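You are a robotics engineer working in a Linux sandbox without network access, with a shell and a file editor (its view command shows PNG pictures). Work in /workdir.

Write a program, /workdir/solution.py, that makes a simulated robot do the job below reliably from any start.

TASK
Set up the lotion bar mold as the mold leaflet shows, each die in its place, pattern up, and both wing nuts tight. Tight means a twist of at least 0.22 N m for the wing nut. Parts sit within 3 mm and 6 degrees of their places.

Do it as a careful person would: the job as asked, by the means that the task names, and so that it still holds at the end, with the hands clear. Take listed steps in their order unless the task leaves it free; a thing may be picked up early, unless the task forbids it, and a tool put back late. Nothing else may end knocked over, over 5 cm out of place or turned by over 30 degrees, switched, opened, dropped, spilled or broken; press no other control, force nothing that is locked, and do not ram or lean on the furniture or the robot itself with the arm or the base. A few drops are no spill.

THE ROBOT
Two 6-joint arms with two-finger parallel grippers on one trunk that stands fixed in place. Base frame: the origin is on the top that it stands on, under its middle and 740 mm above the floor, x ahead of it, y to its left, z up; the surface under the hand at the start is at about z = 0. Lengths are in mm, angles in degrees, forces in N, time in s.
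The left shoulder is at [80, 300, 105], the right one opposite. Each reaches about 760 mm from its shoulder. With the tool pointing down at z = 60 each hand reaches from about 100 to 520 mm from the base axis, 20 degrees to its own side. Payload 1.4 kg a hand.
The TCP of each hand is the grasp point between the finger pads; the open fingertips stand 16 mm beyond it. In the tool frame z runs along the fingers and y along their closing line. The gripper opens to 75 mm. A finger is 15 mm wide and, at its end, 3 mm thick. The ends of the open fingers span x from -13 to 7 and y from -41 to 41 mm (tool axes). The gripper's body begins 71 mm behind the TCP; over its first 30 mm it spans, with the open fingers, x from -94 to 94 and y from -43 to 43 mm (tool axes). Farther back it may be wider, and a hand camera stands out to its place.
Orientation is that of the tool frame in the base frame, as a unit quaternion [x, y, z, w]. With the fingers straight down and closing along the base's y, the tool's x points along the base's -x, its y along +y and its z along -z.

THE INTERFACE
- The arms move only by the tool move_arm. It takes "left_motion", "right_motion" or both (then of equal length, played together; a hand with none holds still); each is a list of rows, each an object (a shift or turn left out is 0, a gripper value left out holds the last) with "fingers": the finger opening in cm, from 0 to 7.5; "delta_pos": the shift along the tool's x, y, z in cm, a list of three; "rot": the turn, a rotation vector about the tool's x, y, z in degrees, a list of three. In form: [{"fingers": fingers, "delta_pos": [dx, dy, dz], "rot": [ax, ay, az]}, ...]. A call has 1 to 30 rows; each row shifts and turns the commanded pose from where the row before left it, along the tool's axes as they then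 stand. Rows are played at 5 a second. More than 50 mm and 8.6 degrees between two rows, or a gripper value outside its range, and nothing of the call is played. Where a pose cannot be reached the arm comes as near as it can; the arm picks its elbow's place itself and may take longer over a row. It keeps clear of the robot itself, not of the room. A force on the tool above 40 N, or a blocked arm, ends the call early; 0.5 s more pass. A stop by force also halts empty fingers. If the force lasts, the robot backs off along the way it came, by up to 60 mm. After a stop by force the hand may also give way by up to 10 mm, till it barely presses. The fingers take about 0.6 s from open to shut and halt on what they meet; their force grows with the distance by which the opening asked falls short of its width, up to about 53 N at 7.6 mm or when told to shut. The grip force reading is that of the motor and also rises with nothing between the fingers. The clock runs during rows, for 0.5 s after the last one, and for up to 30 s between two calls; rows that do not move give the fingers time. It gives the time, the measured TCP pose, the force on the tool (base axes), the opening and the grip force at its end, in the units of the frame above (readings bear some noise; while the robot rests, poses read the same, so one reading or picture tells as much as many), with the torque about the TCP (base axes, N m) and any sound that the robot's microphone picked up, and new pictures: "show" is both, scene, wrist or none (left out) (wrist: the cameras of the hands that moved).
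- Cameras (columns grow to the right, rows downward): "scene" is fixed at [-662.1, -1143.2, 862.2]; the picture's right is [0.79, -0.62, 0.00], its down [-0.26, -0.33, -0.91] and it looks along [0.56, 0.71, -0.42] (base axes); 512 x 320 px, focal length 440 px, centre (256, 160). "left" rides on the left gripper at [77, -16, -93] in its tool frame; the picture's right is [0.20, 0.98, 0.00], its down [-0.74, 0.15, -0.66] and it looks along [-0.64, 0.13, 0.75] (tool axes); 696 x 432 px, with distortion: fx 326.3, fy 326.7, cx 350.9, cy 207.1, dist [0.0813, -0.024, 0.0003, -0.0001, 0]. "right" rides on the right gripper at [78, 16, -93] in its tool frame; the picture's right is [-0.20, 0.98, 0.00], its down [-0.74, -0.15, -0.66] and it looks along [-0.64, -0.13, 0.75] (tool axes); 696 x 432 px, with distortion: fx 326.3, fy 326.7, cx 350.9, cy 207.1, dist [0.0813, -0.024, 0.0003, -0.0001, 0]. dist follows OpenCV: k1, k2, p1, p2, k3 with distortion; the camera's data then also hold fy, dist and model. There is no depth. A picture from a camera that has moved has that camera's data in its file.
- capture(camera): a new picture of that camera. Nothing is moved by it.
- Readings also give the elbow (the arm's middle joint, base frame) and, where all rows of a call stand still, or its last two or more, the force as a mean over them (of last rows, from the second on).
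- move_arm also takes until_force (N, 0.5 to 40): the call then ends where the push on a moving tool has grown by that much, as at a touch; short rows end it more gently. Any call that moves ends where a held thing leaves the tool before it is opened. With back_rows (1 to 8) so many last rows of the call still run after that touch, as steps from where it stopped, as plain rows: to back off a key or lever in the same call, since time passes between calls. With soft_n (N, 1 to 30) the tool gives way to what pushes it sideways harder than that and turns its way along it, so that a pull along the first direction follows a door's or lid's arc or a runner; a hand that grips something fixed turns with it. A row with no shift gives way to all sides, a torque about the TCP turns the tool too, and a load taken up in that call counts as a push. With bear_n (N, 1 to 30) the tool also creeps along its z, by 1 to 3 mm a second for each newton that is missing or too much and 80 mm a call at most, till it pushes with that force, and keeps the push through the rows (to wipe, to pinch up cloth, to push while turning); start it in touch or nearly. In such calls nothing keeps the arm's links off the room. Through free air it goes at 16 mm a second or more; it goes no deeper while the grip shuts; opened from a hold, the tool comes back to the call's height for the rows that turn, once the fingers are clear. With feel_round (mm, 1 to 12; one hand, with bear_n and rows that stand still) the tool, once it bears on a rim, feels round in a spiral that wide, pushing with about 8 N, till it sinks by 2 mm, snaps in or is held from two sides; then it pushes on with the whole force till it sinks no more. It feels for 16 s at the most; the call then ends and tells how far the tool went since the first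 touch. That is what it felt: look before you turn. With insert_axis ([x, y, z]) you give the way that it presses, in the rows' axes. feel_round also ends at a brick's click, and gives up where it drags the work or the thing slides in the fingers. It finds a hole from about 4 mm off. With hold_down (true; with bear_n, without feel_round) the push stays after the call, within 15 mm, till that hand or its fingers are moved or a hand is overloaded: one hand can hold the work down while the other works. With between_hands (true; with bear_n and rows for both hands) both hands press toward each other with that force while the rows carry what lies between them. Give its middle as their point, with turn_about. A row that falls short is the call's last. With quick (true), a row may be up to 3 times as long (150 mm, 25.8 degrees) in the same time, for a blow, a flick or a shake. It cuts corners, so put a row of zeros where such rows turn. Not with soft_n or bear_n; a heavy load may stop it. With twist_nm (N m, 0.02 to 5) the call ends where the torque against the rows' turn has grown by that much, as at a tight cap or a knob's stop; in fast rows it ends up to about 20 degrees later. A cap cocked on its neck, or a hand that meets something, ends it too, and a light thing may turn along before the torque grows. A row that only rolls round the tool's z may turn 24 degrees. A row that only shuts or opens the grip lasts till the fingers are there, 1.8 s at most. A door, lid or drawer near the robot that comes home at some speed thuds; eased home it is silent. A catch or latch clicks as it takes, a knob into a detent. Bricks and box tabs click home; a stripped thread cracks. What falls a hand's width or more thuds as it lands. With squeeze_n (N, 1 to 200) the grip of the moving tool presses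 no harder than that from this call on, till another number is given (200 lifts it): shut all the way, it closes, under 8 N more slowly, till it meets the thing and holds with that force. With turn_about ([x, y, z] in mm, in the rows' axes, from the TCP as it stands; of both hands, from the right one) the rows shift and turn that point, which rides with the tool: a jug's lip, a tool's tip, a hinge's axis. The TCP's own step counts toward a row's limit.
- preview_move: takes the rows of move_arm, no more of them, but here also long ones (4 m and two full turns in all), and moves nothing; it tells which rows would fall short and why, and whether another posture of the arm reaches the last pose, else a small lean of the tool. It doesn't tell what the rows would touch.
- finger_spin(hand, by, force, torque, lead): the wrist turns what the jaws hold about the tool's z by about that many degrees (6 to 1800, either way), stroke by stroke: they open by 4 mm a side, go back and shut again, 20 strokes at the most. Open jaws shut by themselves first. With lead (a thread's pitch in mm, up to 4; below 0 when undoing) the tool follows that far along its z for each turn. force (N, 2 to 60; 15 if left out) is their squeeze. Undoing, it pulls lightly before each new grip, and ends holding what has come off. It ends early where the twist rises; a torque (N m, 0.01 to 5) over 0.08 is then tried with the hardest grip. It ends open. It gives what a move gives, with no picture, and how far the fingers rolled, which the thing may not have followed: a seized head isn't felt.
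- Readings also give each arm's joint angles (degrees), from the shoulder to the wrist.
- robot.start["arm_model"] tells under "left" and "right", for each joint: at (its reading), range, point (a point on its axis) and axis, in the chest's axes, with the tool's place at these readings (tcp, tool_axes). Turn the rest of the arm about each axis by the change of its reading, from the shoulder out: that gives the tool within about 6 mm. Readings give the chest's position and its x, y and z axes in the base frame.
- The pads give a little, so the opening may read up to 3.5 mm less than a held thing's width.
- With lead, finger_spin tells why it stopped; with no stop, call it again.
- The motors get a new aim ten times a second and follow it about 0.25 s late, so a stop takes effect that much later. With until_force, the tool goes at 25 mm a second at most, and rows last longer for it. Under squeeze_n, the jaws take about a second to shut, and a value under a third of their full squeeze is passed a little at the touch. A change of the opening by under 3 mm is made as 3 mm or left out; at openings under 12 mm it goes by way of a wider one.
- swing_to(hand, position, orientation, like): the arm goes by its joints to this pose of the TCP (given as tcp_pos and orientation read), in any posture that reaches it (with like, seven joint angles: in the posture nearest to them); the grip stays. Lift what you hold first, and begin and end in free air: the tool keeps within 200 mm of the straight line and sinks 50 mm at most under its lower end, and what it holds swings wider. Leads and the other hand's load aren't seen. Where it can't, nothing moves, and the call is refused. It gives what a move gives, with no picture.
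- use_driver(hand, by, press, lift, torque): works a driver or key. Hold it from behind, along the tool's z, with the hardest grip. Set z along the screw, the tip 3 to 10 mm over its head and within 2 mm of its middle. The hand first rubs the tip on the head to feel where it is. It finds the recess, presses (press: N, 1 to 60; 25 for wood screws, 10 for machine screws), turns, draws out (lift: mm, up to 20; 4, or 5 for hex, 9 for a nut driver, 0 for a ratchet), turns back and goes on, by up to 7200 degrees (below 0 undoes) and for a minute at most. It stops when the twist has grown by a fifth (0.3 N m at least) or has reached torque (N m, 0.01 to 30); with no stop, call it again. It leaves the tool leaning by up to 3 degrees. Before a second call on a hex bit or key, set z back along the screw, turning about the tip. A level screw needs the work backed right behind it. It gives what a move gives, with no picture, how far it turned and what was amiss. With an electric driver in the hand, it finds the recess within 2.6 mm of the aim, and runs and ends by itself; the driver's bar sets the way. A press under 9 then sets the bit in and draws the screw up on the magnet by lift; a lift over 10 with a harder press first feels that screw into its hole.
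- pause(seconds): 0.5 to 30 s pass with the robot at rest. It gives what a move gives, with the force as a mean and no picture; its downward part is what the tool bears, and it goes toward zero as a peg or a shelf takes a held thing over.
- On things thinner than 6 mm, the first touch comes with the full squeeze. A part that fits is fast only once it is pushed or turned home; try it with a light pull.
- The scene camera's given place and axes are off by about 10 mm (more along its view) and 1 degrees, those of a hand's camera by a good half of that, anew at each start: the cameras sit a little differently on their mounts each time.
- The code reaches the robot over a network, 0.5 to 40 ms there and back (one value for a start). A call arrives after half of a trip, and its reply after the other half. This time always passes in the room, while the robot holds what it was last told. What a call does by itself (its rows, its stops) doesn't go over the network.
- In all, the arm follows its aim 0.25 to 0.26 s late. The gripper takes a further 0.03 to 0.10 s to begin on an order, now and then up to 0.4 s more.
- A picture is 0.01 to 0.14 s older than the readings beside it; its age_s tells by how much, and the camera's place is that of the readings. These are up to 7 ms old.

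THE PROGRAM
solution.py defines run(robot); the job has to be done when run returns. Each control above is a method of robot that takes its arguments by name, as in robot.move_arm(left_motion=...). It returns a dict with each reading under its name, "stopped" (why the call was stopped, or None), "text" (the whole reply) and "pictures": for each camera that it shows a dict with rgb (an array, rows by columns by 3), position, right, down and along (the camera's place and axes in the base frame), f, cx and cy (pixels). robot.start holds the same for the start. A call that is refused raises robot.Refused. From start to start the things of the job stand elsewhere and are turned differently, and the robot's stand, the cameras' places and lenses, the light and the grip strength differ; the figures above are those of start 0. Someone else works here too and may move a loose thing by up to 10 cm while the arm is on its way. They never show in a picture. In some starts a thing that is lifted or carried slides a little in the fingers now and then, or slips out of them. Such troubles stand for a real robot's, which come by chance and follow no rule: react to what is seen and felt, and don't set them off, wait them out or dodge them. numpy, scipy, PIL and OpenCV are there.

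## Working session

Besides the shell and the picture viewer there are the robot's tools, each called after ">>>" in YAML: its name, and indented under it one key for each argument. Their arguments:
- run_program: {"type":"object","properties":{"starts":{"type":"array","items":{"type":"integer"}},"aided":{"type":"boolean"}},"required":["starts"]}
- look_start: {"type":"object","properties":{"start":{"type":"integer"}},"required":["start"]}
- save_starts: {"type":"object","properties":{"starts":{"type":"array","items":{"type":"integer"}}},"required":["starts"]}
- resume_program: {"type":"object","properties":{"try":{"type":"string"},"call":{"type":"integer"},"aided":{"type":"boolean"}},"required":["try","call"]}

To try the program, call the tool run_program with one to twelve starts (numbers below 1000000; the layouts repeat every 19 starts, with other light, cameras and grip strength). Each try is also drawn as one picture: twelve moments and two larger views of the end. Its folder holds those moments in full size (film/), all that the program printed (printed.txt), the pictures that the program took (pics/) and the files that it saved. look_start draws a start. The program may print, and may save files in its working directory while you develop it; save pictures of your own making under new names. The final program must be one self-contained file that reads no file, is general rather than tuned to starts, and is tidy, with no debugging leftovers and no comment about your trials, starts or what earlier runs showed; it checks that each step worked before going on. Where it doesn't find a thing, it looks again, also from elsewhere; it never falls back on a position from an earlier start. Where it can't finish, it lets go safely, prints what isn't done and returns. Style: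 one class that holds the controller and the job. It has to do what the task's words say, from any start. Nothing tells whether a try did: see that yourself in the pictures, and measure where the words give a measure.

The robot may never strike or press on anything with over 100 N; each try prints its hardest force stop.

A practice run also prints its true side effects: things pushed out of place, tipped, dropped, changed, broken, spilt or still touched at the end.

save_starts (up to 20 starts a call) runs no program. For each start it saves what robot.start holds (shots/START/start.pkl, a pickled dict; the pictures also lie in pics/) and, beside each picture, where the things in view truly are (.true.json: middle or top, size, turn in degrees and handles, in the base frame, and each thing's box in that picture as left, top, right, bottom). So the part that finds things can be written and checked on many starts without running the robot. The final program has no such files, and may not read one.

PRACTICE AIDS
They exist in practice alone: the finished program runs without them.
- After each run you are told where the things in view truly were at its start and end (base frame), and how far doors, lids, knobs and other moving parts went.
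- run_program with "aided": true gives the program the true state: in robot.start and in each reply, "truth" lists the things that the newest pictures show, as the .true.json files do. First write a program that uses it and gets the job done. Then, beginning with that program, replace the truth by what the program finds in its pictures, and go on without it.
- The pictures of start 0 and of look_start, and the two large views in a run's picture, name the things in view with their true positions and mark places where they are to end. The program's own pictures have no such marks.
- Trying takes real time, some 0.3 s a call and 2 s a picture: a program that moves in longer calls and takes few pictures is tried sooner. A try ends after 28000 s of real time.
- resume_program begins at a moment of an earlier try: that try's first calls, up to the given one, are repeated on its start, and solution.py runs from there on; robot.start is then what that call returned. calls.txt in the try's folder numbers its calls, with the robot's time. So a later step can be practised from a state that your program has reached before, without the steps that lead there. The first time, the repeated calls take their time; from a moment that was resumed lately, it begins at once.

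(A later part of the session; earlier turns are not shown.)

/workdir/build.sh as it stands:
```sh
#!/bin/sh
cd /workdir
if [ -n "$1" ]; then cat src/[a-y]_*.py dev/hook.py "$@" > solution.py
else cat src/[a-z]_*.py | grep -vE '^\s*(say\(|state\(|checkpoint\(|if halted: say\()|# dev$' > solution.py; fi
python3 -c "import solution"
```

```bash
cd /workdir; sed -n 961,1420p solution.py
```

```text
    def survey(self, hand, turn=0):
        """Looks over this hand's side of the table, from lookouts that are turned by `turn`."""
        self.surveys[hand] = []
        for azimuth, *rest in LOOKOUTS[hand]:
            self.visit(hand, azimuth + turn, *rest, fingers=OPEN)
            self.surveys[hand].append(self.shoot(hand))
        if hand not in self.cast:
            self.cast[hand] = table_colour(self.surveyed(hand))

    @staticmethod
    def candidates(view, model, z, region=WORKSPACE, spread=LYING):
        """Good fits of a model that rests at about height z in the view."""
        fits = [settle_fit(view, model, guess, spread)
                for score, guess in detect(view, model, z, *region, most=7) if score > 0.25]
        return [found for found in fits if found.quality > 0.68 and found.seen > 0.45]

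    def calibrate(self, hand):
        """Finds the arm's errors from all sightings of things that lay still at a known height."""
        sightings, count = self.sightings[hand], len(ERROR_SPREAD)
        keys = list(dict.fromkeys(sighting.key for sighting in sightings))
        first = [next(sighting.pose for sighting in sightings if sighting.key == key) for key in keys]
        floor = np.diag([0.4, 0.4, 0.4, 0.12, 0.12, 0.12]) ** 2
        weights = [np.linalg.cholesky(inv(inv(sighting.information + 1e-4 * np.eye(6)) + floor)).T
                   for sighting in sightings]

        def misses(x):
            shifts = x[count:].reshape(-1, 3)
            places = {key: T @ pose(dx, dy, 0, turn) for key, T, (dx, dy, turn) in zip(keys, first, shifts)}
            seen = [self.camera(hand, sighting.read, x[:count]) @ sighting.seen for sighting in sightings]
            off = np.array([weight @ log_pose(inv(T) @ places[sighting.key])
                            for weight, T, sighting in zip(weights, seen, sightings)])
            return np.r_[(off / (1 + (off ** 2).sum(1, keepdims=True) / 25) ** 0.25).ravel(), x[:count] / ERROR_SPREAD]

        start = np.r_[self.errors[hand], np.zeros(3 * len(keys))]
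        self.errors[hand] = least_squares(misses, start, max_nfev=20).x[:count]

    def study(self, hand, models, z, stations):
        """Looks at things that lie together from several sides, and calibrates the arm on them."""
        for attempt in range(3):
            if attempt:
                self.survey(hand, 15 * (-1) ** attempt)
            found = [(fitted.quality * fitted.seen, fitted.pose) for view in self.surveyed(hand)
                     for model in models for fitted in self.candidates(view, model, z, spread=LOOSE)]
            if not found:
                continue
            places = np.array([T[:2, 3] for _, T in found])
            azimuth, radius = bearing(hand, pose(*np.median(places, axis=0)))
            batch, good = len(self.sightings[hand]), 0
            for turn, shift, *rest in stations:
                self.visit(hand, azimuth + turn, max(radius + shift, 150), *rest)
                self.surveys[hand].append(self.shoot(hand))
                view, before = self.view_of(hand, *self.surveys[hand][-1]), len(self.sightings[hand])
                for model in models:
                    for fitted in self.candidates(view, model, z, spread=LOOSE)[:1]:
                        self.note(hand, (batch, model.name), view, model, fitted, z)
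                if len(self.sightings[hand]) > before:
                    good += 1
                    self.calibrate(hand)
            if good >= len(stations) - 2 and good >= 2:
                return
        raise RuntimeError(f'the {hand} hand does not find the {models[0].name}')

    def note(self, hand, name, view, model, fitted, z):
        """Keeps a sighting; a thing that has been moved since counts as another thing."""
        key, T, information = (name, len(self.sightings[hand])), fitted.pose, fitted.information
        for earlier in self.sightings[hand]:
            turn = wrap(yaw_of(T) - yaw_of(earlier.pose))
            if earlier.key[0] == name and apart(T, earlier.pose) < 25 and abs(wrap(turn, model.period)) < 8:
                key = earlier.key
                if abs(turn) > 90:
                    flip = np.diag([-1, -1, 1, -1, -1, 1])
                    T, information = T @ pose(yaw=180), flip @ information @ flip
                break
        self.sightings[hand].append(SimpleNamespace(key=key, read=view.read, seen=inv(view.camera) @ T,
                                                    information=information, pose=level(T, z)))

    def get_bearings(self):
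        """Calibrates both arms, finds the plate and maps the table."""
        for hand in RIGHT, LEFT:
            self.find_mount(hand)
            self.survey(hand)
        self.study(RIGHT, list(DIES.values()), TRAY_TOP, OVER_DIES)
        self.park(RIGHT)
        with suppress(RuntimeError):  # the plate alone will do
            self.study(LEFT, [FRAME], RAIL_TOP, OVER_FRAME)
        self.study(LEFT, [PLATE], PLATE_TOP, OVER_PLATE)
        last = self.sightings[LEFT][-1]
        self.plate = level(self.camera(LEFT, last.read, self.errors[LEFT]) @ last.seen, PLATE_TOP)
        self.match_arms()
        self.map_table()

    def match_arms(self):
        """Shifts the right arm's foot so that the arms agree on where things between them are."""
        self.park(LEFT)
        middle = self.plate[:2, 3]
        for turn, pitch in (0, 14), (-8, 24), (8, 8):
            self.visit(RIGHT, bearing(RIGHT, self.plate)[0] + turn, 350, 170, pitch)
            view = self.look(RIGHT)
            fits = [settle_fit(view, PLATE, guess, LOOSE)
                    for _, guess in detect(view, PLATE, PLATE_TOP, middle - 60, middle + 60)]
            if fits and fits[0].quality > 0.5 and fits[0].seen > 0.4:
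                shift = apply(self.plate @ inv(turned_like(level(fits[0].pose), self.plate)), HANDOVER) - HANDOVER
                self.errors[RIGHT][8:10] += shift[:2]
                break
        self.park(RIGHT)

    def read_leaflet(self):
        """The dies' colours in their order along the plate."""
        for pitch, azimuth in product((35, 25, 45), (-5, 12, -22)):
            self.travel(LEFT, polar_pose(LEFT, azimuth, 320, 175, pitch), OPEN)
            colours = read_die_order(self.look(LEFT))
            if colours:
                return colours
        raise RuntimeError('the leaflet cannot be read')

    def map_table(self):
        """Maps how far each spot is from all that is not bare table, leaving out the plate."""
        bare = seen = 0.01
        for view in self.surveyed(LEFT, RIGHT):
            bare += from_above(view, membership(view, 'table') * view.clear, *TABLE, 0, GRAIN)
            seen += from_above(view, view.clear, *TABLE, 0, GRAIN)
        free = cv2.medianBlur(((bare > 0.35 * seen) & (seen > 0.5)).astype(np.uint8), 5)
        paint(free, (apply(self.plate, PLATE.corners * [1.15, 1.5, 1])[:, :2] - TABLE[0]) / GRAIN)
        self.room = cv2.distanceTransform(np.pad(free, 1), cv2.DIST_L2, 5)[1:-1, 1:-1] * GRAIN

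    def room_at(self, points):
        return sample(self.room, (np.reshape(points, (-1, 3))[:, :2] - TABLE[0]) / GRAIN)

    # ------------------------------------------------------------ the plate

    def built(self):
        """The things on the plate, as (model, pose)."""
        return [(STUDS, self.plate)] + [(model, self.plate @ seat) for model, seat in self.placed]

    def in_hand(self, hand, view):
        """What the hand holds, as a list of (model, pose) at the time of the view."""
        if not self.held[hand]:
            return []
        model, grip = self.held[hand]
        return [(model, view.camera @ inv(self.mount[hand]) @ grip)]

    def follow_plate(self, view):
        """Fits the plate near where it was, or else the frame that hides it. Tells whether it is there."""
        held = self.in_hand(LEFT, view)
        marks = [(without(view, self.built() + held), PLATE, np.eye(4), 0)]
        for seat in [seat for model, seat in self.placed if model is FRAME]:
            above = [thing for thing in self.built() if thing[0] in (STUDS, NUT)]
            marks.append((without(view, above + held), FRAME_OUTLINE, seat, 0.45))
        searches = (5, [8, 4]), (15, [32, 24, 16, 8, 4])
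        for (slack, reaches), (shown, model, seat, colourless) in product(searches, marks):
            fitted = fit(shown, model, level(self.plate, PLATE_TOP) @ seat, [slack, slack, 0.7, 0.3, 0.3, 3],
                         reaches + [3, 2, 2], colourless=colourless)
            if fitted.quality > 0.75 and fitted.across > 0.6 and fitted.seen > 0.04:
                self.plate = fitted.pose @ inv(seat)
                return True
        return False

    def find_plate(self):
        """Looks at the whole plate from above, wherever it has got to."""
        last = self.plate
        azimuth, radius = bearing(LEFT, last)
        for turn, shift in [(0, -20), (0, -60), (15, -20), (-15, -20), (0, 30), (0, -110)]:
            self.visit(LEFT, azimuth + turn, max(radius + shift, 160), 150, 4)
            view = self.look(LEFT)
            bare = without(view, self.in_hand(LEFT, view))
            guesses = [turned_like(settle_fit(bare, PLATE_OUTLINE, guess, LYING).pose, last)
                       for _, guess in detect(bare, PLATE, PLATE_TOP, last[:2, 3] - 130, last[:2, 3] + 130)]
            for self.plate in guesses + [last]:
                if self.follow_plate(view):
                    return
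        raise RuntimeError('the plate is not to be found')

    def awkwardness(self, plate):
        """How far the plate is from lying across the left arm, in its easy reach and out of the right arm's way."""
        azimuth, radius = bearing(LEFT, plate)
        return (max(0, abs(wrap(yaw_of(plate) - azimuth - 90, 180)) - 6) + max(0, radius - 315, 250 - radius) / 2.5
                + 2 * max(0, -38 - azimuth) + max(0, 55 - self.off_plate(plate, [HANDOVER])) / 3)

    @staticmethod
    def off_plate(plate, points):
        """How far the nearest of the points is from the plate's outline."""
        return norm(np.maximum(abs(apply(inv(plate), points)) - PLATE.corners.max(0), 0)[:, :2], axis=1).min()

    def plan_drag(self):
        """The best straight drag by one stud, as tool poses. The plate trails like a cart on a pole."""
        height = max([0] + [seat[2, 3] + model.height for model, seat in self.placed]) + 20
        plans = []
        for side, heading in product((0, 180), range(-110, 111, 10)):
            stud = level(self.plate, PLATE_TOP) @ pose(yaw=side) @ pose(STUD_X)
            step, path = (stud @ pose(yaw=heading))[:2, 0] * 10, [stud]
            for count in range(1, 21):
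                swerve = np.degrees((path[-1][:2, 1] @ step) / POLE)
                path.append(pose(*step) @ path[-1] @ pose(yaw=swerve))
                plate = path[-1] @ pose(-STUD_X)
                if self.room_at(apply(plate, PLATE_OUTLINE.points[::4])).min() < min(3 * count, 22):
                    break
                crowding = max(0, 100 - self.off_plate(plate, [HANDOVER])) / 5
                plans.append((self.awkwardness(plate) + crowding + 0.1 * count, path[:]))
        for _, path in sorted(plans, key=lambda plan: plan[0]):
            ways = [[T @ pose(0, 0, height, roll) @ DOWN for T in path] for roll in range(0, 360, 30)]
            ways = [poses for poses in ways if all(self.off_foot(LEFT, T) for T in poses)]
            poses = min(ways, key=lambda way: abs(self.joints_for(LEFT, way[len(way) // 2])[5]), default=None)
            if poses and all(self.reaches(LEFT, T, 6) for T in (poses[0], poses[-1], poses[len(poses) // 2])):
                return poses
        raise RuntimeError('there is no room to move the plate')

    def set_plate(self):
        """Drags the plate by its studs till the left arm can do every step on it."""
        for drags in range(8):
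            if self.awkwardness(self.plate) < (20 if self.placed else max(9, 3 * drags)):
                return
            poses, before = self.plan_drag(), self.plate
            self.travel(LEFT, self.leaned(LEFT, pose(z=PLATE_TOP + STUD_HEIGHT + 25 - poses[0][2, 3]) @ poses[0]), 50)
            unmoved = self.follow_plate(self.look(LEFT)) and apart(self.plate, before) < 8
            if unmoved and self.straight(LEFT, poses[0], step=15):
                self.set_fingers(LEFT, 0)
                if self.gap(LEFT) > 3:
                    for _ in range(2 * self.straight(LEFT, *poses[1:], step=8)):
                        lag = poses[-1][:3, 3] - self.tool(LEFT)[:3, 3]
                        self.straight(LEFT, pose(*0.6 * lag) @ self.aimed(LEFT), step=5)
                    self.plate = level(self.tool(LEFT) @ inv(poses[0]) @ before, PLATE_TOP)
                    self.relax(LEFT)
                self.set_fingers(LEFT, 50)
            self.find_plate()
        raise RuntimeError('the plate cannot be brought within reach')

    # ------------------------------------------------------------ fetching parts

    @staticmethod
    def rest_height(view, model, T):
        """The height of what a loose part stands on: the table, or else its tray."""
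        ring = np.array([(x, y, 0) for x, y in product(np.linspace(-1, 1, 9), repeat=2) if 1 in (abs(x), abs(y))])
        pixels = project(view, apply(inv(view.camera) @ level(T, 0), ring * (abs(model.corners).max(0) + 8)))
        if sample(membership(view, 'table') * view.clear, pixels).sum() > 0.45 * sample(view.clear, pixels).sum():
            return 0.0
        return min(0.0, RAIL_TOP, key=lambda z: abs(z - T[2, 3])) if model is FRAME else TRAY_TOP

    def spot(self, view, model, region=WORKSPACE):
        """The poses of the loose parts of this kind that stand upright in the view."""
        view = without(view, self.built() + [(PLATE, self.plate)])
        poses = []
        for rough in self.candidates(view, model, RAIL_TOP if model is FRAME else TRAY_TOP / 2, region):
            guess = level(rough.pose, self.rest_height(view, model, rough.pose))
            fitted = fit(view, model, guess, [8, 8, 1, 0.5, 0.5, 5], [4, 3, 2], start=rough.pose)
            if fitted.quality > 0.68 and not (model.kind == 'die' and shows_pocket(view, fitted.pose)):
                poses.append(level(fitted.pose, guess[2, 3]))
        return poses

    def search(self, model):
        """Looks for a loose part from lookout after lookout, the last good one first. None if it only lies astray."""
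        for turn in 0, 15, -15:
            strays = []
            for hand in (LEFT, RIGHT) if model in (WALL, FRAME) else (RIGHT, LEFT):
                self.park(OTHER[hand])
                for lookout in self.lookouts[hand]:
                    self.visit(hand, lookout[0] + turn, *lookout[1:], fingers=OPEN)
                    view = self.look(hand)
                    poses = self.spot(view, model)
                    if poses:
                        self.lookouts[hand].sort(key=lambda other: other != lookout)
                        return min(poses, key=lambda T: bearing(hand, T)[1])
                    if model.kind in RESTS and not strays:
                        strays = blobs_on_table(self.sift(view, model)[0], model)
            if strays:
                self.lost = strays[0] @ pose(yaw=self.heading)
                return None
        raise RuntimeError(f'no {model.name} is to be found')

    def is_clear(self, T, gap, margin=4, others=()):
        """Whether a gripper at this pose keeps off the robot's post, the mold and other things."""
        points = apply(T, gripper_points(gap))
        for model, place in self.built() + [(PLATE, self.plate), *others]:
            local = apply(inv(place), points)
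            for solid in model.solids:
                low = solid.corners.min(0) - [margin, margin, 99]
                high = solid.corners.max(0) + [margin, margin, margin / 4]
                if ((local > low) & (local < high)).all(1).any():
                    return False
        return norm(points[:, :2], axis=1).min() > POST_RADIUS

    def plan_grip(self, hand, model, T, seat=None):
        """The tool's pose in the part's frame for taking it at T, and for the seat if one is given."""
        height, turn, shift, _, opening = GRIPS[model.kind]
        steepest = 30 if seat is None or model is FRAME else 0 if model is WALL else 12
        for pitch in sorted(range(-steepest, steepest + 1, 6), key=abs):
            options = []
            for flip in (0, 180):
                grip = pose(0, 0, height, turn + flip) @ DOWN @ pose(shift) @ tilt(y=pitch)
                margin = min(self.margin(hand, pose(z=z) @ T @ grip) for z in (0, 25))
                if seat is not None:
                    margin = min(margin, max(self.margin(hand, way @ grip) for way in self.ways(model, seat)))
                options.append((margin, grip))
            for margin, grip in sorted(options, key=lambda option: -option[0]):
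                if margin > 4 and self.is_clear(T @ grip, opening):
                    return grip
        return None

    def ways(self, model, seat, lift=0):
        """The poses that a part may have at its seat, `lift` above it."""
        return [self.plate @ seat @ pose(z=lift, yaw=turn) for turn in range(0, 360, model.period)]

    def refit_held(self, hand, view, fresh=False):
        """Fits the held part in the tool frame. Tells whether it is there.

        In a fresh grip it may be off to any side; later it can only slide down or pivot between the pads.
        """
        model, grip = self.held[hand]
        pads = view.camera @ inv(self.mount[hand]) @ PADS
        spread = [1.5, 0.4, 0.8, 0.5, 1, 0.7] if fresh else [0.3, 0.3, 1.5, 0.4, 1.5, 0.5]

        def slid(x, z, pitch):
            guess = pads @ exp_pose([x, 0, z, 0, pitch, 0]) @ inv(PADS) @ grip
            return fit(view, model if fresh else whole(model), guess, spread, [4, 3, 2, 2], colourless=0.45,
                       axes=inv(grip) @ PADS, around=self.built())

        best = still = slid(0, 0, 0)
        if still.usable < 15:
            return False
        if still.across < 0.6 or still.quality < 0.7:
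            shifts = ((0, -2.5, 2.5, -5, 5), [0]) if fresh else ([0], (0, 2.5, -2.5, 5, 8))
            for slide in sorted(product(*shifts, (0, -4, 4)), key=norm)[1:]:
                other = slid(*slide)
                if other.hits >= still.hits and other.quality + other.across > best.quality + best.across + 0.08:
                    best = other
                if best.quality > 0.92 and best.across > 0.85:
                    break
        if best.quality > 0.6:
            self.held[hand] = model, PADS @ inv(pads) @ best.pose
        return best.quality > 0.6

    def pick(self, hand, model, T, seat=None):
        """Takes the part that was seen at T. Tells whether the hand now holds it."""
        width, opening = GRIPS[model.kind][3:]
        self.park(OTHER[hand])
        for _ in range(4):
            grip = self.plan_grip(hand, model, T, seat)
            if grip is None:
                return False
            above = self.leaned(hand, pose(z=model.height + 35 - grip[2, 3]) @ T @ grip)
            self.travel(hand, above, OPEN)
            poses = self.spot(self.look(hand), model, (T[:2, 3] - 120, T[:2, 3] + 120))
            if not poses:
                return False
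            seen = min(poses, key=lambda other: apart(other, T))
            if model.period == 180:
                seen = turned_like(seen, T)
            moved, T = apart(seen, T) > 8 or abs(wrap(yaw_of(seen) - yaw_of(T))) > 6, seen
            if not moved:
                break
        else:
            return False
        self.straight(hand, pose(z=model.height + 21 - grip[2, 3]) @ T @ grip, step=10, fingers=opening)
        self.straight(hand, T @ grip, step=10)
        self.settle(hand, T @ grip, 0.7)
        self.set_fingers(hand, 0)
        if abs(self.gap(hand) - width) < 3:
            self.held[hand] = model, inv(grip)
            self.refit_held(hand, self.look(hand), fresh=True)
            self.straight(hand, pose(z=22) @ T @ grip, step=8)
            if self.refit_held(hand, self.look(hand)):
                return True
            self.straight(hand, T @ grip, step=8)
        self.release(hand, opening)
        return False

    def release(self, hand, opening):
        """Opens the fingers and draws them off what they held."""
        self.held[hand] = None
        self.set_fingers(hand, opening)
        self.straight(hand, self.aimed(hand) @ pose(z=-26), step=10)

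    def free_spot(self, hand, model, grip, rest, handy):
        """A `handy` pose on bare table, lying as `rest` does, at which a hand can set a part down, or None."""
        spine = [[x, 0, 0] for x in np.linspace(-1, 1, 7) * max(model.radius - 35, 0)]
        options = []
        places = product(range(120, 440, 15), range(-100, 121 if hand == RIGHT else 500, 15))
        for (x, y), turn in product(places, (0, 20, -20, 40, -40, 70, -70, 100, -100)):
            T = pose(x, y, 0, bearing(hand, pose(x, y))[0] + turn - yaw_of(rest @ grip @ DOWN)) @ rest
            points = apply(T, spine)
            room = min(self.room_at(points).min(), self.off_plate(self.plate, points), 60)
            reach = max(bearing(side, T)[1] for side in (LEFT, hand))
            if room > 32 and reach < 400 and bearing(LEFT, T)[1] > 210 and np.hypot(x, y) > 155:
                strain = max(reach - 360, 0) / 4 + max(210 - np.hypot(x, y), 0) / 2.5 + reach / 100 + abs(turn) / 20
                options.append((strain - room, T))
        options.sort(key=lambda option: option[0])
        spots = (T for margin, (_, T) in product((14, 4), options) if self.reaches(hand, T @ grip, margin)
                 and self.has_room(hand, T @ grip) and self.is_clear(T @ grip, OPEN, 12))
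        return next(filter(handy, islice(spots, 400)), None)

    def has_room(self, hand, T):
        """Whether the gripper's body at this pose keeps off its own arm's foot, and is low only over bare table."""
        points = gripper_points(OPEN)
        body = apply(T, points[points[:, 2] < -40])
        low = body[body[:, 2] < 35]
        return self.off_foot(hand, T) and (not len(low) or low[:, 2].min() > 2 and self.room_at(low).min() > 0)

    def set_down(self, hand, rest=np.eye(4), handy=lambda T: True, grip=None):
        """Sets a hand's part down on bare table, and tells where."""
        model, grip = self.held[hand][0], inv(self.held[hand][1]) if grip is None else grip
        for _ in range(5):
            T = self.free_spot(hand, model, grip, rest, handy)
            if T is None:
                break
            self.travel(hand, self.leaned(hand, pose(z=55) @ T @ grip))
            view = self.look(hand)
            self.refit_held(hand, view)
            view = without(view, self.in_hand(hand, view) + self.built())
            half = abs(model.corners[:, :2]).max(0) + 8
            footprint = list(product(*np.linspace(-half, half, 9).T, [0]))
            pixels = project(view, apply(inv(view.camera) @ level(T, 0), footprint))
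            bare = sample((1 - membership(view, 'table')) * view.clear, pixels).sum() < 8
            if bare and self.lower(hand, T @ grip, 9) < 10:
                self.release(hand, min(self.gap(hand) + 22, OPEN))
                return T
            cv2.circle(self.room, ((T[:2, 3] - TABLE[0]) / GRAIN).astype(int).tolist(), 12, 0, -1)
        raise RuntimeError(f'there is no room to set the {model.name} down')

    def fetch(self, model, seat):
        """Gets a part into the left hand."""
        def handy(T):
            return self.plan_grip(LEFT, model, T, seat) is not None

        for _ in range(8):
            T = None if self.lost is None else self.recover(model)
            if T is None and (T := self.search(model)) is None:
                continue
            if not handy(T) or bearing(LEFT, T)[1] > 400 and model not in (WALL, FRAME):
                hands = [hand for hand in (RIGHT, LEFT) if self.plan_grip(hand, model, T) is not None]
                if not hands:
                    self.lost = self.turn_over((LEFT, RIGHT), model, T)
                    continue
                if not self.pick(hands[0], model, T):
                    self.lost = T
                    continue
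                T = self.set_down(hands[0], handy=handy)
            if self.pick(LEFT, model, T, seat):
                return
            self.lost = T
        raise RuntimeError(f'the {model.name} cannot be picked up')

    # ------------------------------------------------------------ parts that have fallen

    def sift(self, view, model):
        """The view without the parts of a model's colour that stand as they should, and the loose ones among those."""
        loose = [(other, T) for other in (WALL, FRAME, DIVIDER, NUT, *DIES.values()) if other.colour == model.colour
                 for T in self.spot(view, other)]
        alike = [thing for thing in self.built() + loose if thing[0].colour == model.colour]
        if model is WALL:  # steel can look like ivory
            alike += [(PLATE_BODY, self.plate), (STUDS, self.plate)]
        return without(view, alike, 2), loose

    def view_from_above(self, hand, place, height, roll=0):
        azimuth, radius = bearing(hand, place)
        self.visit(hand, azimuth, max(radius - height / 5, 160), height, 0, roll, fingers=OPEN)
        return self.look(hand)

    @staticmethod
    def rest_of(model, T):
        """The way of lying that is nearest to this pose."""
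```

```bash
cd /workdir; sed -n 1421,1895p solution.py
```

```text
        return max(RESTS[model.kind], key=lambda rest: rest[0] @ T[2, :3])

    def examine(self, hand, model, place):
        """Looks at a fallen part from three sides. Gives its pose, or None, and the parts that stand by."""
        height = 170 if model is WALL else 120
        views, others = zip(*(self.sift(self.view_from_above(hand, place, height, roll), model)
                              for roll in (-75, 0, 75)))
        T = locate(views, model, place, [rest[0] for rest in RESTS[model.kind]])
        if T is not None:
            T = pattern_up(views, T) if model.kind == 'die' else top_up(views, T, place) if model is WALL else T
        return T, sum(others, [])

    def tumbles(self, hand, model, T, others=()):
        """Ways to grip a part at T and to lay it down again, the best first.

        Each is (turns still needed, grip, width, how it will lie). To turn it, the tool comes in tipped one way
        about the line of the grip, and leaves it tipped the other way.
        """
        now, floor, options = self.rest_of(model, T), apply(T, model.corners)[:, 2].min(), []
        thick = 0 if model is NUT else ((model.corners - model.middle) @ now[0]).max()
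        choices = product(HANDLES[model.kind], (1, -1), RESTS[model.kind], PITCHES)
        for (axis, handle, width), sign, rest, pitch in choices:
            across, (up, turns, early), turning = T[:3, :3] @ axis * sign, rest, rest is not now
            if abs(across[2]) > 0.6 or abs(axis @ up) > 0.1 or turning and turns >= now[1]:
                continue
            side = np.cross(Z, across) / norm(across[:2])
            grip = np.eye(4)
            grip[:3, :3] = np.c_[side, across, np.cross(side, across)] @ tilt(y=-pitch)[:3, :3]
            tall = turning * ((model.corners - model.middle) @ up).max()
            spot = apply(T, handle + OFF_CENTRE[model.kind] * tall * up)
            grip[:3, 3] = spot - 11 * grip[:3, 2]
            lean = np.degrees(np.arctan2(*(T[:3, :3] @ up @ grip[:3, [0, 2]] * [1, -1])))
            early = np.clip(lean, -early, early) * turning
            lie = np.eye(4)
            lie[:3, :3] = (DOWN @ tilt(y=lean - early))[:3, :3] @ grip[:3, :3].T @ T[:3, :3]
            lie[:3, 3] = -lie[:3, :3] @ model.middle * [1, 1, 0] - (model.corners @ lie[2, :3]).min() * Z
            tip = apply(grip, FINGER_SOLIDS[0])[:, 2].min()
            deepest = max(floor + 0.5, spot[2] - 7)
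            for depth in np.arange(deepest, max(spot[2] + thick * (not turning) - 4, deepest + 1), 3):
                target = pose(z=depth - tip) @ grip
                if (self.reaches(hand, target, 4) and self.has_room(hand, target)
                        and apply(lie @ inv(T) @ target, gripper_points(OPEN))[:, 2].min() > 0
                        and self.is_clear(target, self.opening_for(model, width) - 2, 1.5, others)):
                    cost = max(abs(pitch), abs(lean - early)) + 60 * abs(across[2]) + 2 * (depth - deepest + tall)
                    cost += abs(handle[0]) / 2 - 100 * self.can_pass(model, inv(T) @ target)
                    options.append((turns, cost, inv(T) @ target, width, lie))
                    break
        return [(turns, *rest) for turns, _, *rest in sorted(options, key=lambda option: option[:2])]

    @staticmethod
    def opening_for(model, width):
        """How far the fingers open around a fallen part. The larger it is, the less surely its pose is known."""
        return min(width + 10 + model.radius / 7, OPEN)

    def grab(self, hand, model, T, grip, width):
        """Takes a part that lies anyhow, with the fingertips down on what it lies on. Tells whether it is held."""
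        target, opening = T @ grip, self.opening_for(model, width)
        self.travel(hand, self.leaned(hand, pose(z=45) @ target), opening)
        self.lower(hand, target, 2)
        self.set_fingers(hand, 0)
        if self.gap(hand) > width + 3.5:  # a finger may have caught the rim of a tray
            self.set_fingers(hand, opening)
            self.straight(hand, pose(z=7) @ self.aimed(hand))
            self.set_fingers(hand, 0)
        if abs(self.gap(hand) - width) > 3.5:
            self.release(hand, opening)
            return False
        self.held[hand] = model, inv(pose(z=max(target[2, 3] - self.tool(hand)[2, 3], 0)) @ self.tool(hand)) @ T
        self.straight(hand, pose(z=45) @ self.aimed(hand), step=6)
        self.refit_held(hand, self.look(hand), fresh=True)
        return True

    @staticmethod
    def can_pass(model, grip):
        """Whether this is a wall that is gripped edge to edge at its middle, and would be held out with its top up."""
        return model is WALL and abs(grip[2, 1]) > 0.9 and abs(grip[0, 3]) < 20 and (GIVING @ inv(grip))[2, 2] > 0

    def pass_wall(self):
        """Holds out a wall that lay on its side, for the right hand to take it by its top. Tells whether it has."""
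        self.travel(LEFT, GIVING)
        wall, grip = self.tool(LEFT) @ self.held[LEFT][1], pose(z=42) @ DOWN @ pose(68)
        self.travel(RIGHT, turned_like(wall, pose()) @ grip @ pose(z=-45), 45)
        fitted = fit(self.look(RIGHT), whole(WALL), wall, [6, 6, 2, 1.5, 0.15, 1.5], [32, 24, 16, 8, 4, 3, 2],
                     colourless=0.3)
        wall = fitted.pose if fitted.quality > 0.5 else wall
        target = turned_like(wall, pose()) @ grip
        if self.straight(RIGHT, target, step=8):
            self.settle(RIGHT, target, 1)
            self.set_fingers(RIGHT, 0)
        if abs(self.gap(RIGHT) - GRIPS['wall'].width) > 3:
            self.release(RIGHT, 45)
            self.park(RIGHT)
            return False
        self.held[RIGHT] = WALL, inv(target) @ wall
        self.release(LEFT, OPEN)
        self.park(LEFT)
        self.refit_held(RIGHT, self.look(RIGHT), fresh=True)
        return True

    def turn_over(self, hands, model, T, others=()):
        """Moves a stray part to bare table, turned a step nearer to upright if that can be done. Tells where it is."""
        ways = ((hand, *way) for hand in hands if model.kind in RESTS
                for way in self.tumbles(hand, model, T, others)[:8])
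        for hand, turns, grip, width, lie in ways:
            handy = partial(self.is_nearer, model, turns)
            if self.free_spot(hand, model, grip, lie, handy) is not None:
                self.park(OTHER[hand])
                if not self.grab(hand, model, T, grip, width):
                    return T
                if hand == LEFT and self.can_pass(model, grip) and self.pass_wall():
                    return self.set_down(RIGHT, handy=partial(self.is_nearer, model, 0))
                return self.set_down(hand, lie, handy, grip)
        raise RuntimeError(f'the {model.name} lies where no hand can grip it')

    def recover(self, model):
        """Looks where a part was lost and stands it up again. Gives its pose, or None if it is not there."""
        for _ in range(10):
            place, self.lost = self.lost, None
            hand = LEFT if bearing(LEFT, place)[1] < max(410, bearing(RIGHT, place)[1]) else RIGHT
            self.park(OTHER[hand])
            for roll in 0, 70, -70:
                view, loose = self.sift(self.view_from_above(hand, place, 170, roll), model)
                fallen = blobs_on_table(view, model) if model.kind in RESTS else []
                seen = [(T, True) for other, T in loose if other is model]
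                seen += [(T @ pose(yaw=yaw_of(place)), False) for T in fallen]
                T, upright = min(seen, key=lambda thing: apart(thing[0], place), default=(None, True))
                if T is not None and apart(T, place) < 160:
                    break
            if upright:
                return T
            if apart(T, place) > 80:
                self.lost = T
                continue
            T, others = self.examine(hand, model, T)
            if T is None:
                return None
            self.heading = yaw_of(T)
            self.lost = self.turn_over((hand, OTHER[hand]), model, T, others)
        raise RuntimeError(f'the {model.name} cannot be stood up again')

    def is_nearer(self, model, turns, T):
        """Whether the left hand can go on with a part that is laid down at T."""
        if not turns:
            return self.plan_grip(LEFT, model, level(T, 0)) is not None
        up = T[:3, :3] @ self.rest_of(model, T)[0]
        fallen = pose(*T[:3, 3]) @ exp_pose([0, 0, 0, *np.degrees(np.cross(up, Z))]) @ pose(*-T[:3, 3]) @ T
        fallen[2, 3] -= apply(fallen, model.corners)[:, 2].min()
        return any(left < turns or self.can_pass(model, grip) for left, grip, *_ in self.tumbles(LEFT, model, fallen))

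    # ------------------------------------------------------------ fitting parts

    def measure(self, seat, trim=np.eye(4)):
        """Where the held part is from its seat, in the plate's axes, and whether the camera showed the plate."""
        view = self.look(LEFT)
        self.refit_held(LEFT, view)
        sure = self.follow_plate(view)
        held = self.in_hand(LEFT, view)[0][1] @ trim
        return log_pose(inv(self.plate @ pose(*seat[:3, 3])) @ held @ pose(yaw=-yaw_of(seat))), sure

    def corrected(self, aim, change):
        """An aim that moves the held part by `change` more, in the plate's axes and about its own origin."""
        origin = pose(*(aim @ self.held[LEFT][1])[:3, 3], yaw_of(self.plate))
        return origin @ exp_pose(change) @ inv(origin) @ aim

    def line_up(self, seat, hover):
        """Brings the held part to `hover` from its seat. Gives the seat, turned as the part is."""
        for attempt in range(3):
            if attempt:
                self.find_plate()
            model, grip = self.held[LEFT]
            way = max(self.ways(model, seat), key=lambda T: self.margin(LEFT, T @ inv(grip)))
            if not self.reaches(LEFT, way @ inv(grip), 0):
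                break
            seat = inv(self.plate) @ way
            self.travel(LEFT, self.leaned(LEFT, self.plate @ pose(*hover) @ pose(z=18) @ seat @ inv(grip)))
            for _ in range(2):
                miss, sure = self.measure(seat)
                if not sure:
                    break
                self.straight(LEFT, self.corrected(self.aimed(LEFT), [*hover, 0, 0, 0] - miss), step=6)
            else:
                return seat
        raise RuntimeError(f'the {model.name} cannot be brought over its place')

    def touch_rim(self, seat, rim):
        """Rests the held part on the rim beside its seat. That tells its distance better than the camera does.

        Gives the step from the part's pose as it is seen to its true one.
        """
        model, hover, free = self.held[LEFT][0], self.aimed(LEFT), self.lag(LEFT)
        self.straight(LEFT, pose(z=-9) @ hover, step=3)
        view = self.look(LEFT)
        self.refit_held(LEFT, view)
        sure = self.follow_plate(view) and self.lag(LEFT) > free + 2.4
        seen = self.in_hand(LEFT, view)[0][1]
        resting = self.plate @ level(inv(self.plate) @ seen, seat[2, 3] + rim)
        fitted = fit(view, whole(model), resting, [3, 0.5, 0.02, 0.5, 12 / model.radius, 0.5], [6, 4, 3, 2],
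                     colourless=0.45, around=[(other, pose(z=-3) @ T) for other, T in self.built()])
        trim = inv(seen) @ fitted.pose
        self.straight(LEFT, pose(z=4) @ hover, pose(z=1) @ hover, step=6)
        return trim if sure and fitted.quality > 0.6 and norm(trim[:3, 3]) < 5.5 else np.eye(4)

    def tap_in(self, seat, goal, trim):
        """Taps the held part on a ledge, aiming at a goal that lies below it, till it passes. Gives its miss."""
        model = self.held[LEFT][0]
        aim = self.corrected(self.aimed(LEFT), goal - self.measure(seat, trim)[0])
        depth = (aim @ self.held[LEFT][1])[2, 3]
        underside = apply(pose(yaw=yaw_of(seat)), model.corners * [1, 1, 0])
        wanted = apply(exp_pose(goal), underside)[:, 2]
        leading = underside[wanted < wanted.min() + 1]
        for dx, dy in TAPS:
            rocking = [self.corrected(aim, [0, 0, 0, *lean, 0]) for lean in ROCKING if model is FRAME]
            self.straight(LEFT, pose(z=9) @ aim, aim, *rocking, step=3)
            miss = self.measure(seat, trim)[0]
            left = apply(exp_pose(miss), leading)[:, 2].max() - wanted.min()
            if left < TAP_DEPTH - 2:
                return miss
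            self.straight(LEFT, pose(z=9) @ aim)
            aim = self.corrected(aim, (goal + [dx, dy, 0, 0, 0, 0] - miss) * [0.8, 0.8, 0, 0.6, 0.6, 0.8])
            aim[2, 3] += depth - (aim @ self.held[LEFT][1])[2, 3]
        raise RuntimeError(f'the {model.name} does not go into its place')

    def insert(self, model, seat, ledges, aside):
        """Takes the held part past the ledges over its seat, pushes it home and lets go. Gives its seat and grip."""
        seat = self.line_up(seat, (*aside, ledges[0] + 3))
        free = self.lag(LEFT)
        trim = self.touch_rim(seat, ledges[0]) if any(aside) else np.eye(4)
        # A wall goes in with the end under the camera first, and is slid against the end of its groove.
        near = np.sign(self.tool(LEFT)[:3, 0] @ self.plate[:3, 0])
        slant = np.array([-4 * near, 0, 4.9, 0, 3 * near, 0]) * (model is WALL)
        for ledge in ledges:
            miss = self.tap_in(seat, slant + [0, 0, ledge - TAP_DEPTH, 0, 0, 0], trim)
        if model is WALL:
            slid = self.corrected(self.aimed(LEFT), [3.5 * near - miss[0], 0, 0, 0, 0, 0])
            self.straight(LEFT, slid, self.corrected(slid, -slant * [0, 0, 1, 0, 1, 0]), step=1.5)
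            miss = self.measure(seat, trim)[0]
        for push in (miss[2] + 3, 6, 9):
            self.straight(LEFT, pose(z=self.lag(LEFT) - free - push) @ self.aimed(LEFT), step=5)
            miss = self.measure(seat, trim)[0]
            if miss[2] < 1.5:
                break
        if miss[2] > min(ledges[-1] / 2, 5):
            raise RuntimeError(f'the {model.name} sticks on its way in')
        self.ease_off(LEFT, free)
        grip = inv(self.held[LEFT][1])
        self.release(LEFT, GRIPS[model.kind].width + 8)
        return seat, grip

    def leans(self, view, seat):
        """Whether a wall leans outward in its groove. The dies keep it from leaning inward."""
        def look_at(angle):
            fitted = fit(view, top_face(WALL), wall @ tilt(x=angle), [1, 1, 1, 2, 0.3, 0.5], [6, 4, 3, 2])
            tipped = fitted.quality > 0.65 and apply(inv(wall) @ fitted.pose, [0, 0, WALL.height])[1] < -4
            return fitted.quality + 0.3 * slot_contrast(view, fitted.pose) - 0.2 * tipped, tipped

        wall = self.plate @ seat
        return max(map(look_at, (0, 6, 11)))[1]

    def stand_wall_up(self, seat):
        """Nudges a leaning wall upright with the shut fingers."""
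        pushes = [[self.plate @ seat @ pose(0, -y, WALL.height + 8, turn) @ DOWN for y in (23, 8)] for turn in (0, 180)]
        start, end = max(pushes, key=lambda push: self.margin(LEFT, push[0]))
        self.travel(LEFT, pose(z=15) @ start, 0)
        self.settle(LEFT, pose(z=15) @ start, 0.7)
        there = pose(z=-15) @ self.aimed(LEFT)
        self.straight(LEFT, there, end @ inv(start) @ there, there, step=3)

    def is_seated(self, model, seat):
        """Looks whether the part that was just let go of sits in its place, and sets right any wall that leans."""
        station, things = self.aimed(LEFT), self.placed + [(model, seat)]
        walls = [place for other, place in things if other is WALL and model in (WALL, DIVIDER)]
        self.set_fingers(LEFT, OPEN)
        for nudges_left in range(3, -1, -1):
            view = self.look(LEFT)
            self.follow_plate(without(view, [(model, self.plate @ seat)]))
            leaning = [wall for wall in walls if self.leans(view, wall)]
            if not leaning or not nudges_left:
                break
            self.stand_wall_up(leaning[0])
            self.travel(LEFT, station, OPEN)
        fitted = fit(view, top_face(model), self.plate @ seat, [1, 1, 3, 0.7, 0.7, 1], [12, 8, 4, 3, 2, 2])
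        miss = log_pose(inv(self.plate @ seat) @ fitted.pose)
        return not leaning and fitted.quality > 0.5 and self.is_home(model, miss)

    @staticmethod
    def is_home(model, miss):
        """Whether a part with this miss from its seat is down in it."""
        return norm(miss[:2]) < 2.8 and apply(exp_pose(miss), model.corners * [1, 1, 0])[:, 2].max() < 3.6

    @staticmethod
    def steps(colours):
        """The parts in the leaflet's order: model, seat, heights of the ledges over it, and where the rim is felt."""
        return ([(DIES[colour], pose(x), [BOSS_HEIGHT], (0, 3)) for colour, x in zip(colours, BOSS_X)]
                + [(WALL, pose(0, side * GROOVE_Y, -GROOVE_DEPTH, 90 + 90 * side), [GROOVE_DEPTH], (0, 3 * side))
                   for side in (-1, 1)]
                + [(DIVIDER, pose(x, yaw=90), [DIVIDER.height], (-6 * np.sign(x), 0)) for x in SLOT_X]
                + [(FRAME, pose(z=DIVIDER.height), [STUD_HEIGHT - DIVIDER.height, FRAME.height], (0, 0))]
                + [(NUT, pose(x, 0, THREAD_TOP, 90), [STUD_HEIGHT - THREAD_TOP], (0, 0)) for x in (-STUD_X, STUD_X)])

    # ------------------------------------------------------------ the wing nuts

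    def roll(self, angle, step, lead=0.0, **options):
        """Turns the left tool about its own z by `step` degrees a row, advancing by `lead` for each turn."""
        start, turns = self.aimed(LEFT), np.linspace(0, angle, int(abs(angle) / step) + 2)[1:]
        path = [start @ pose(z=lead * turn / 360, yaw=turn) for turn in turns]
        return self.play(LEFT, [motor_pose(LEFT, T, self.errors[LEFT]) for T in path], **options)

    def stroke(self, T, sense=1):
        """How far the left wrist can screw in (or out, for a sense of -1) from this pose, up to half a turn."""
        beyond = (angle for angle in range(-10, 181, 10) if not self.reaches(LEFT, T @ pose(yaw=sense * angle), 4))
        return next(beyond, 190) - 10

    def twist(self):
        return self.reply['left_ft_torque'][2]

    def take_nut(self, index, sense=1):
        """Shuts the fingers on a nut on its stud, with the wrist wound back. Gives its height over the frame."""
        for attempt in range(6):
            if attempt > 2:
                self.find_plate()
            guess = max(self.ways(NUT, self.placed[index][1]), key=lambda T: self.stroke(T @ HUB_GRIP, sense))
            here, target = self.aimed(LEFT), level(guess) @ HUB_GRIP
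            far = apart(here, target) > 8 or here[2, 3] > target[2, 3] + 15
            if far:
                self.travel(LEFT, self.leaned(LEFT, pose(z=25) @ target), CLEAR_OF_WINGS)
            else:
                back = self.joints_for(LEFT, here)[5] - self.joints_for(LEFT, target)[5]
                self.roll(back + wrap(yaw_of(here) - yaw_of(target) - back), 20, quick=True)
            view = self.look(LEFT)
            before = self.plate
            self.follow_plate(view)
            guess = level(self.plate @ inv(before) @ guess)
            fitted = max((fit(view, NUT, guess @ pose(yaw=turn), [3, 3, 2, 0.7, 0.7, 15], [16, 12, 8, 4, 3, 2, 2])
                          for turn in (0, 25, -25)), key=lambda result: result.quality)
            if fitted.quality < 0.45:
                continue
            seat = inv(self.plate) @ fitted.pose
            self.placed[index] = NUT, pose(*self.placed[index][1][:2, 3], seat[2, 3], yaw_of(seat))
            target = level(fitted.pose) @ HUB_GRIP
            if not self.reaches(LEFT, target, 3):
                continue
            if far:
                self.straight(LEFT, target, step=8)
            self.settle(LEFT, target, 0.8)
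            self.set_fingers(LEFT, 0)
            if abs(self.gap(LEFT) - GRIPS['nut'].width) < 3:
                return seat[2, 3] - FRAME_TOP
            self.set_fingers(LEFT, CLEAR_OF_WINGS)
        raise RuntimeError('a wing nut cannot be gripped on its stud')

    def turn_nut(self, index, angle, step, lead=THREAD_PITCH, **options):
        """Screws the gripped nut in, or out for an angle below 0. Tells whether it went all the way."""
        before = yaw_of(self.tool(LEFT))
        done = self.roll(angle, step, lead, **options)
        self.placed[index] = NUT, self.placed[index][1] @ pose(yaw=yaw_of(self.tool(LEFT)) - before)
        return done

    def run_down(self, index):
        """Spins a nut down till it is a little above the frame, which one nut alone would tip up."""
        for _ in range(24):
            height = self.take_nut(index)
            if height > 3.2:
                angle = min(self.stroke(self.aimed(LEFT)), (height - 2.6) * 360 / THREAD_PITCH)
                press = 4 if height > 7 else 0  # helps it into the thread
                self.turn_nut(index, angle, 20, THREAD_PITCH + press, quick=True, twist_nm=0.35)
            self.set_fingers(LEFT, CLEAR_OF_WINGS)
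            if height <= 3.2:
                return
        raise RuntimeError('a wing nut does not run down its thread')

    def screw_in(self, index):
        """Turns a nut in slowly till it resists, and keeps hold of it."""
        for _ in range(10):
            self.take_nut(index)
            if not self.turn_nut(index, self.stroke(self.aimed(LEFT)), 3, twist_nm=0.35):
                return
            self.set_fingers(LEFT, CLEAR_OF_WINGS)
        raise RuntimeError('a wing nut does not come to rest')

    def back_off(self, index, angle):
        """Undoes a nut by this angle. At each grip the fingers first slide round the hub till they meet the wings."""
        while angle > 0:
            self.set_fingers(LEFT, CLEAR_OF_WINGS)
            self.take_nut(index, -1)
            turn = min(angle + WING_PLAY, self.stroke(self.aimed(LEFT), -1))
            self.turn_nut(index, -turn, 6)
            angle -= max(turn - WING_PLAY, 10)
        self.set_fingers(LEFT, CLEAR_OF_WINGS)

    def tighten(self, index):
        """Screws a nut in, then winds up the wrist step by step till it bears a firm twist at rest."""
        for _ in range(4):
            self.screw_in(index)
            twists = [0]
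            for _ in range(min(25, self.stroke(self.aimed(LEFT)) // 2)):
                self.turn_nut(index, 1.5, 2)
                twists.append(self.twist())
                if twists[-1] > FULL_TWIST or sum(twist > FIRM_TWIST for twist in twists) > 7:
                    break
            self.set_fingers(LEFT, CLEAR_OF_WINGS)
            if twists[-1] > FIRM_TWIST:
                return
        raise RuntimeError('a wing nut does not get tight')

    def clamp(self):
        """Tightens the nuts by turns. The frame rocks on the walls, so it is levelled first."""
        first, second = (index for index, (model, _) in enumerate(self.placed) if model is NUT)
        self.screw_in(second)
        self.back_off(second, 110)
        for index in first, second, first:
            self.tighten(index)

    # ------------------------------------------------------------ the whole job

    def put_in(self, model, seat, ledges, aside):
        """Fetches a part and seats it, starting over if it is lost or will not go in."""
        for attempts_left in range(7, -1, -1):
            new_grip = not self.held[LEFT]
            try:
                if new_grip:
                    self.set_plate()
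                    self.fetch(model, seat)
                turned, grip = self.insert(model, seat, ledges, aside)
                if self.is_seated(model, turned):
                    self.placed.append((model, turned))
                    return
                if not self.grab(LEFT, model, self.plate @ turned, grip, GRIPS[model.kind].width):
                    self.lost = self.plate @ turned
                raise RuntimeError(f'the {model.name} does not sit in its place')
            except RuntimeError as error:
                if not attempts_left:
                    raise
                if self.held[RIGHT] or not new_grip:
                    self.let_go()
                self.find_plate()

    def let_go(self):
        """Empties both hands: on bare table if there is room, or else gently on whatever is below."""
        for hand in RIGHT, LEFT:
            with suppress(RuntimeError):
                if self.held[hand]:
                    self.lost = self.set_down(hand)
            with suppress(RuntimeError):
                if self.held[hand]:
                    self.straight(hand, pose(z=5 - self.aimed(hand)[2, 3]) @ self.aimed(hand), step=5, until_force=10)
                    self.lost = self.tool(hand) @ self.held[hand][1]
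                    self.release(hand, min(self.gap(hand) + 10, OPEN))
        self.park(RIGHT)

    def withdraw(self):
        """Takes both hands clear of the work."""
        for hand in RIGHT, LEFT:
            with suppress(Exception):
                self.let_go()
                self.park(hand)

    def run(self):
        """Does the leaflet's steps in their order, and says what is left if one of them fails."""
        try:
            self.get_bearings()
            colours = self.read_leaflet()
            for step in self.steps(colours):
                self.put_in(*step)
                if step[0] is NUT:
                    self.run_down(len(self.placed) - 1)
            self.clamp()
            print('The mold is set up and both wing nuts are tight.')
        except Exception as error:  # whatever it is, the hands have to let go and withdraw
            missing = [model.name for model, *_ in self.steps(DIES)[len(self.placed):]]
            print(f'Not done: {error}. Not in place: {", ".join(missing) or "nothing"}. The wing nuts are not tight.')
        self.withdraw()


def run(robot):
    MoldJob(robot).run()
```

```bash
cd /workdir; python3 - <<'E'
import glob
for f in sorted(glob.glob('src/[a-z]_*.py')):
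    t=open(f).read()
    print(f, repr(t[:30]), repr(t[-30:]))
E
for f in src/c_fit.py src/d_ctl.py; do sed -i '1i\\' $f; done; ./build.sh; grep -n -B3 "^# -----" solution.py | cut -c1-80
python3 - <<'E'
import ast,re
src=open('/workdir/solution.py').read()
tree=ast.parse(src)
names=set()
for n in ast.walk(tree):
    if isinstance(n,(ast.FunctionDef,ast.ClassDef)): names.add(n.name)
for n in tree.body:
    if isinstance(n,ast.Assign):
        for t in n.targets:
            for m in ast.walk(t):
                if isinstance(m,ast.Name): names.add(m.id)
    if isinstance(n,(ast.Import,ast.ImportFrom)):
        for a in n.names: names.add(a.asname or a.name)
print([x for x in names if len(re.findall(r'\b'+re.escape(x)+r'\b',src))<2])
E
```

```text
src/a_geo.py '"""Sets up the lotion bar mold' 'ctan2(y, x)), np.hypot(x, y)\n\n'
src/b_cam.py '\n# ---------------------------' "ture['position']\n    return T\n"
src/c_fit.py '\n# ---------------------------' 'if len(orders) == 1 else None\n'
src/d_ctl.py '\n# ---------------------------' ')[:, :2] - TABLE[0]) / GRAIN)\n'
src/e_job.py '\n    # -----------------------' ' for x in (-STUD_X, STUD_X)])\n'
src/f_nut.py '\n    # -----------------------' '          self.tighten(index)\n'
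src/g_run.py '\n    # -----------------------' "ht.')\n        self.withdraw()\n"
src/z_end.py '\n\ndef run(robot):\n    MoldJob(' 'ot):\n    MoldJob(robot).run()\n'
21-OTHER = {LEFT: RIGHT, RIGHT: LEFT}
22-
23-
24:# ---------------------------------------------------------------- poses
--
80-DOWN = np.diag([-1.0, 1.0, -1.0, 1.0])  # the tool with its fingers down, fac
81-
82-
83:# ---------------------------------------------------------------- the arms
--
170-    return np.degrees(np.arctan2(y, x)), np.hypot(x, y)
171-
172-
173:# ---------------------------------------------------------------- pictures
--
311-    return T
312-
313-
314:# ---------------------------------------------------------------- the parts
--
422-    return model.points[keep], np.array([model.tangents[keep], aside[keep]])
423-
424-
425:# ---------------------------------------------------------------- finding t
--
713-    return orders.pop() if len(orders) == 1 else None
714-
715-
716:# ---------------------------------------------------------------- the job
['__init__']
```

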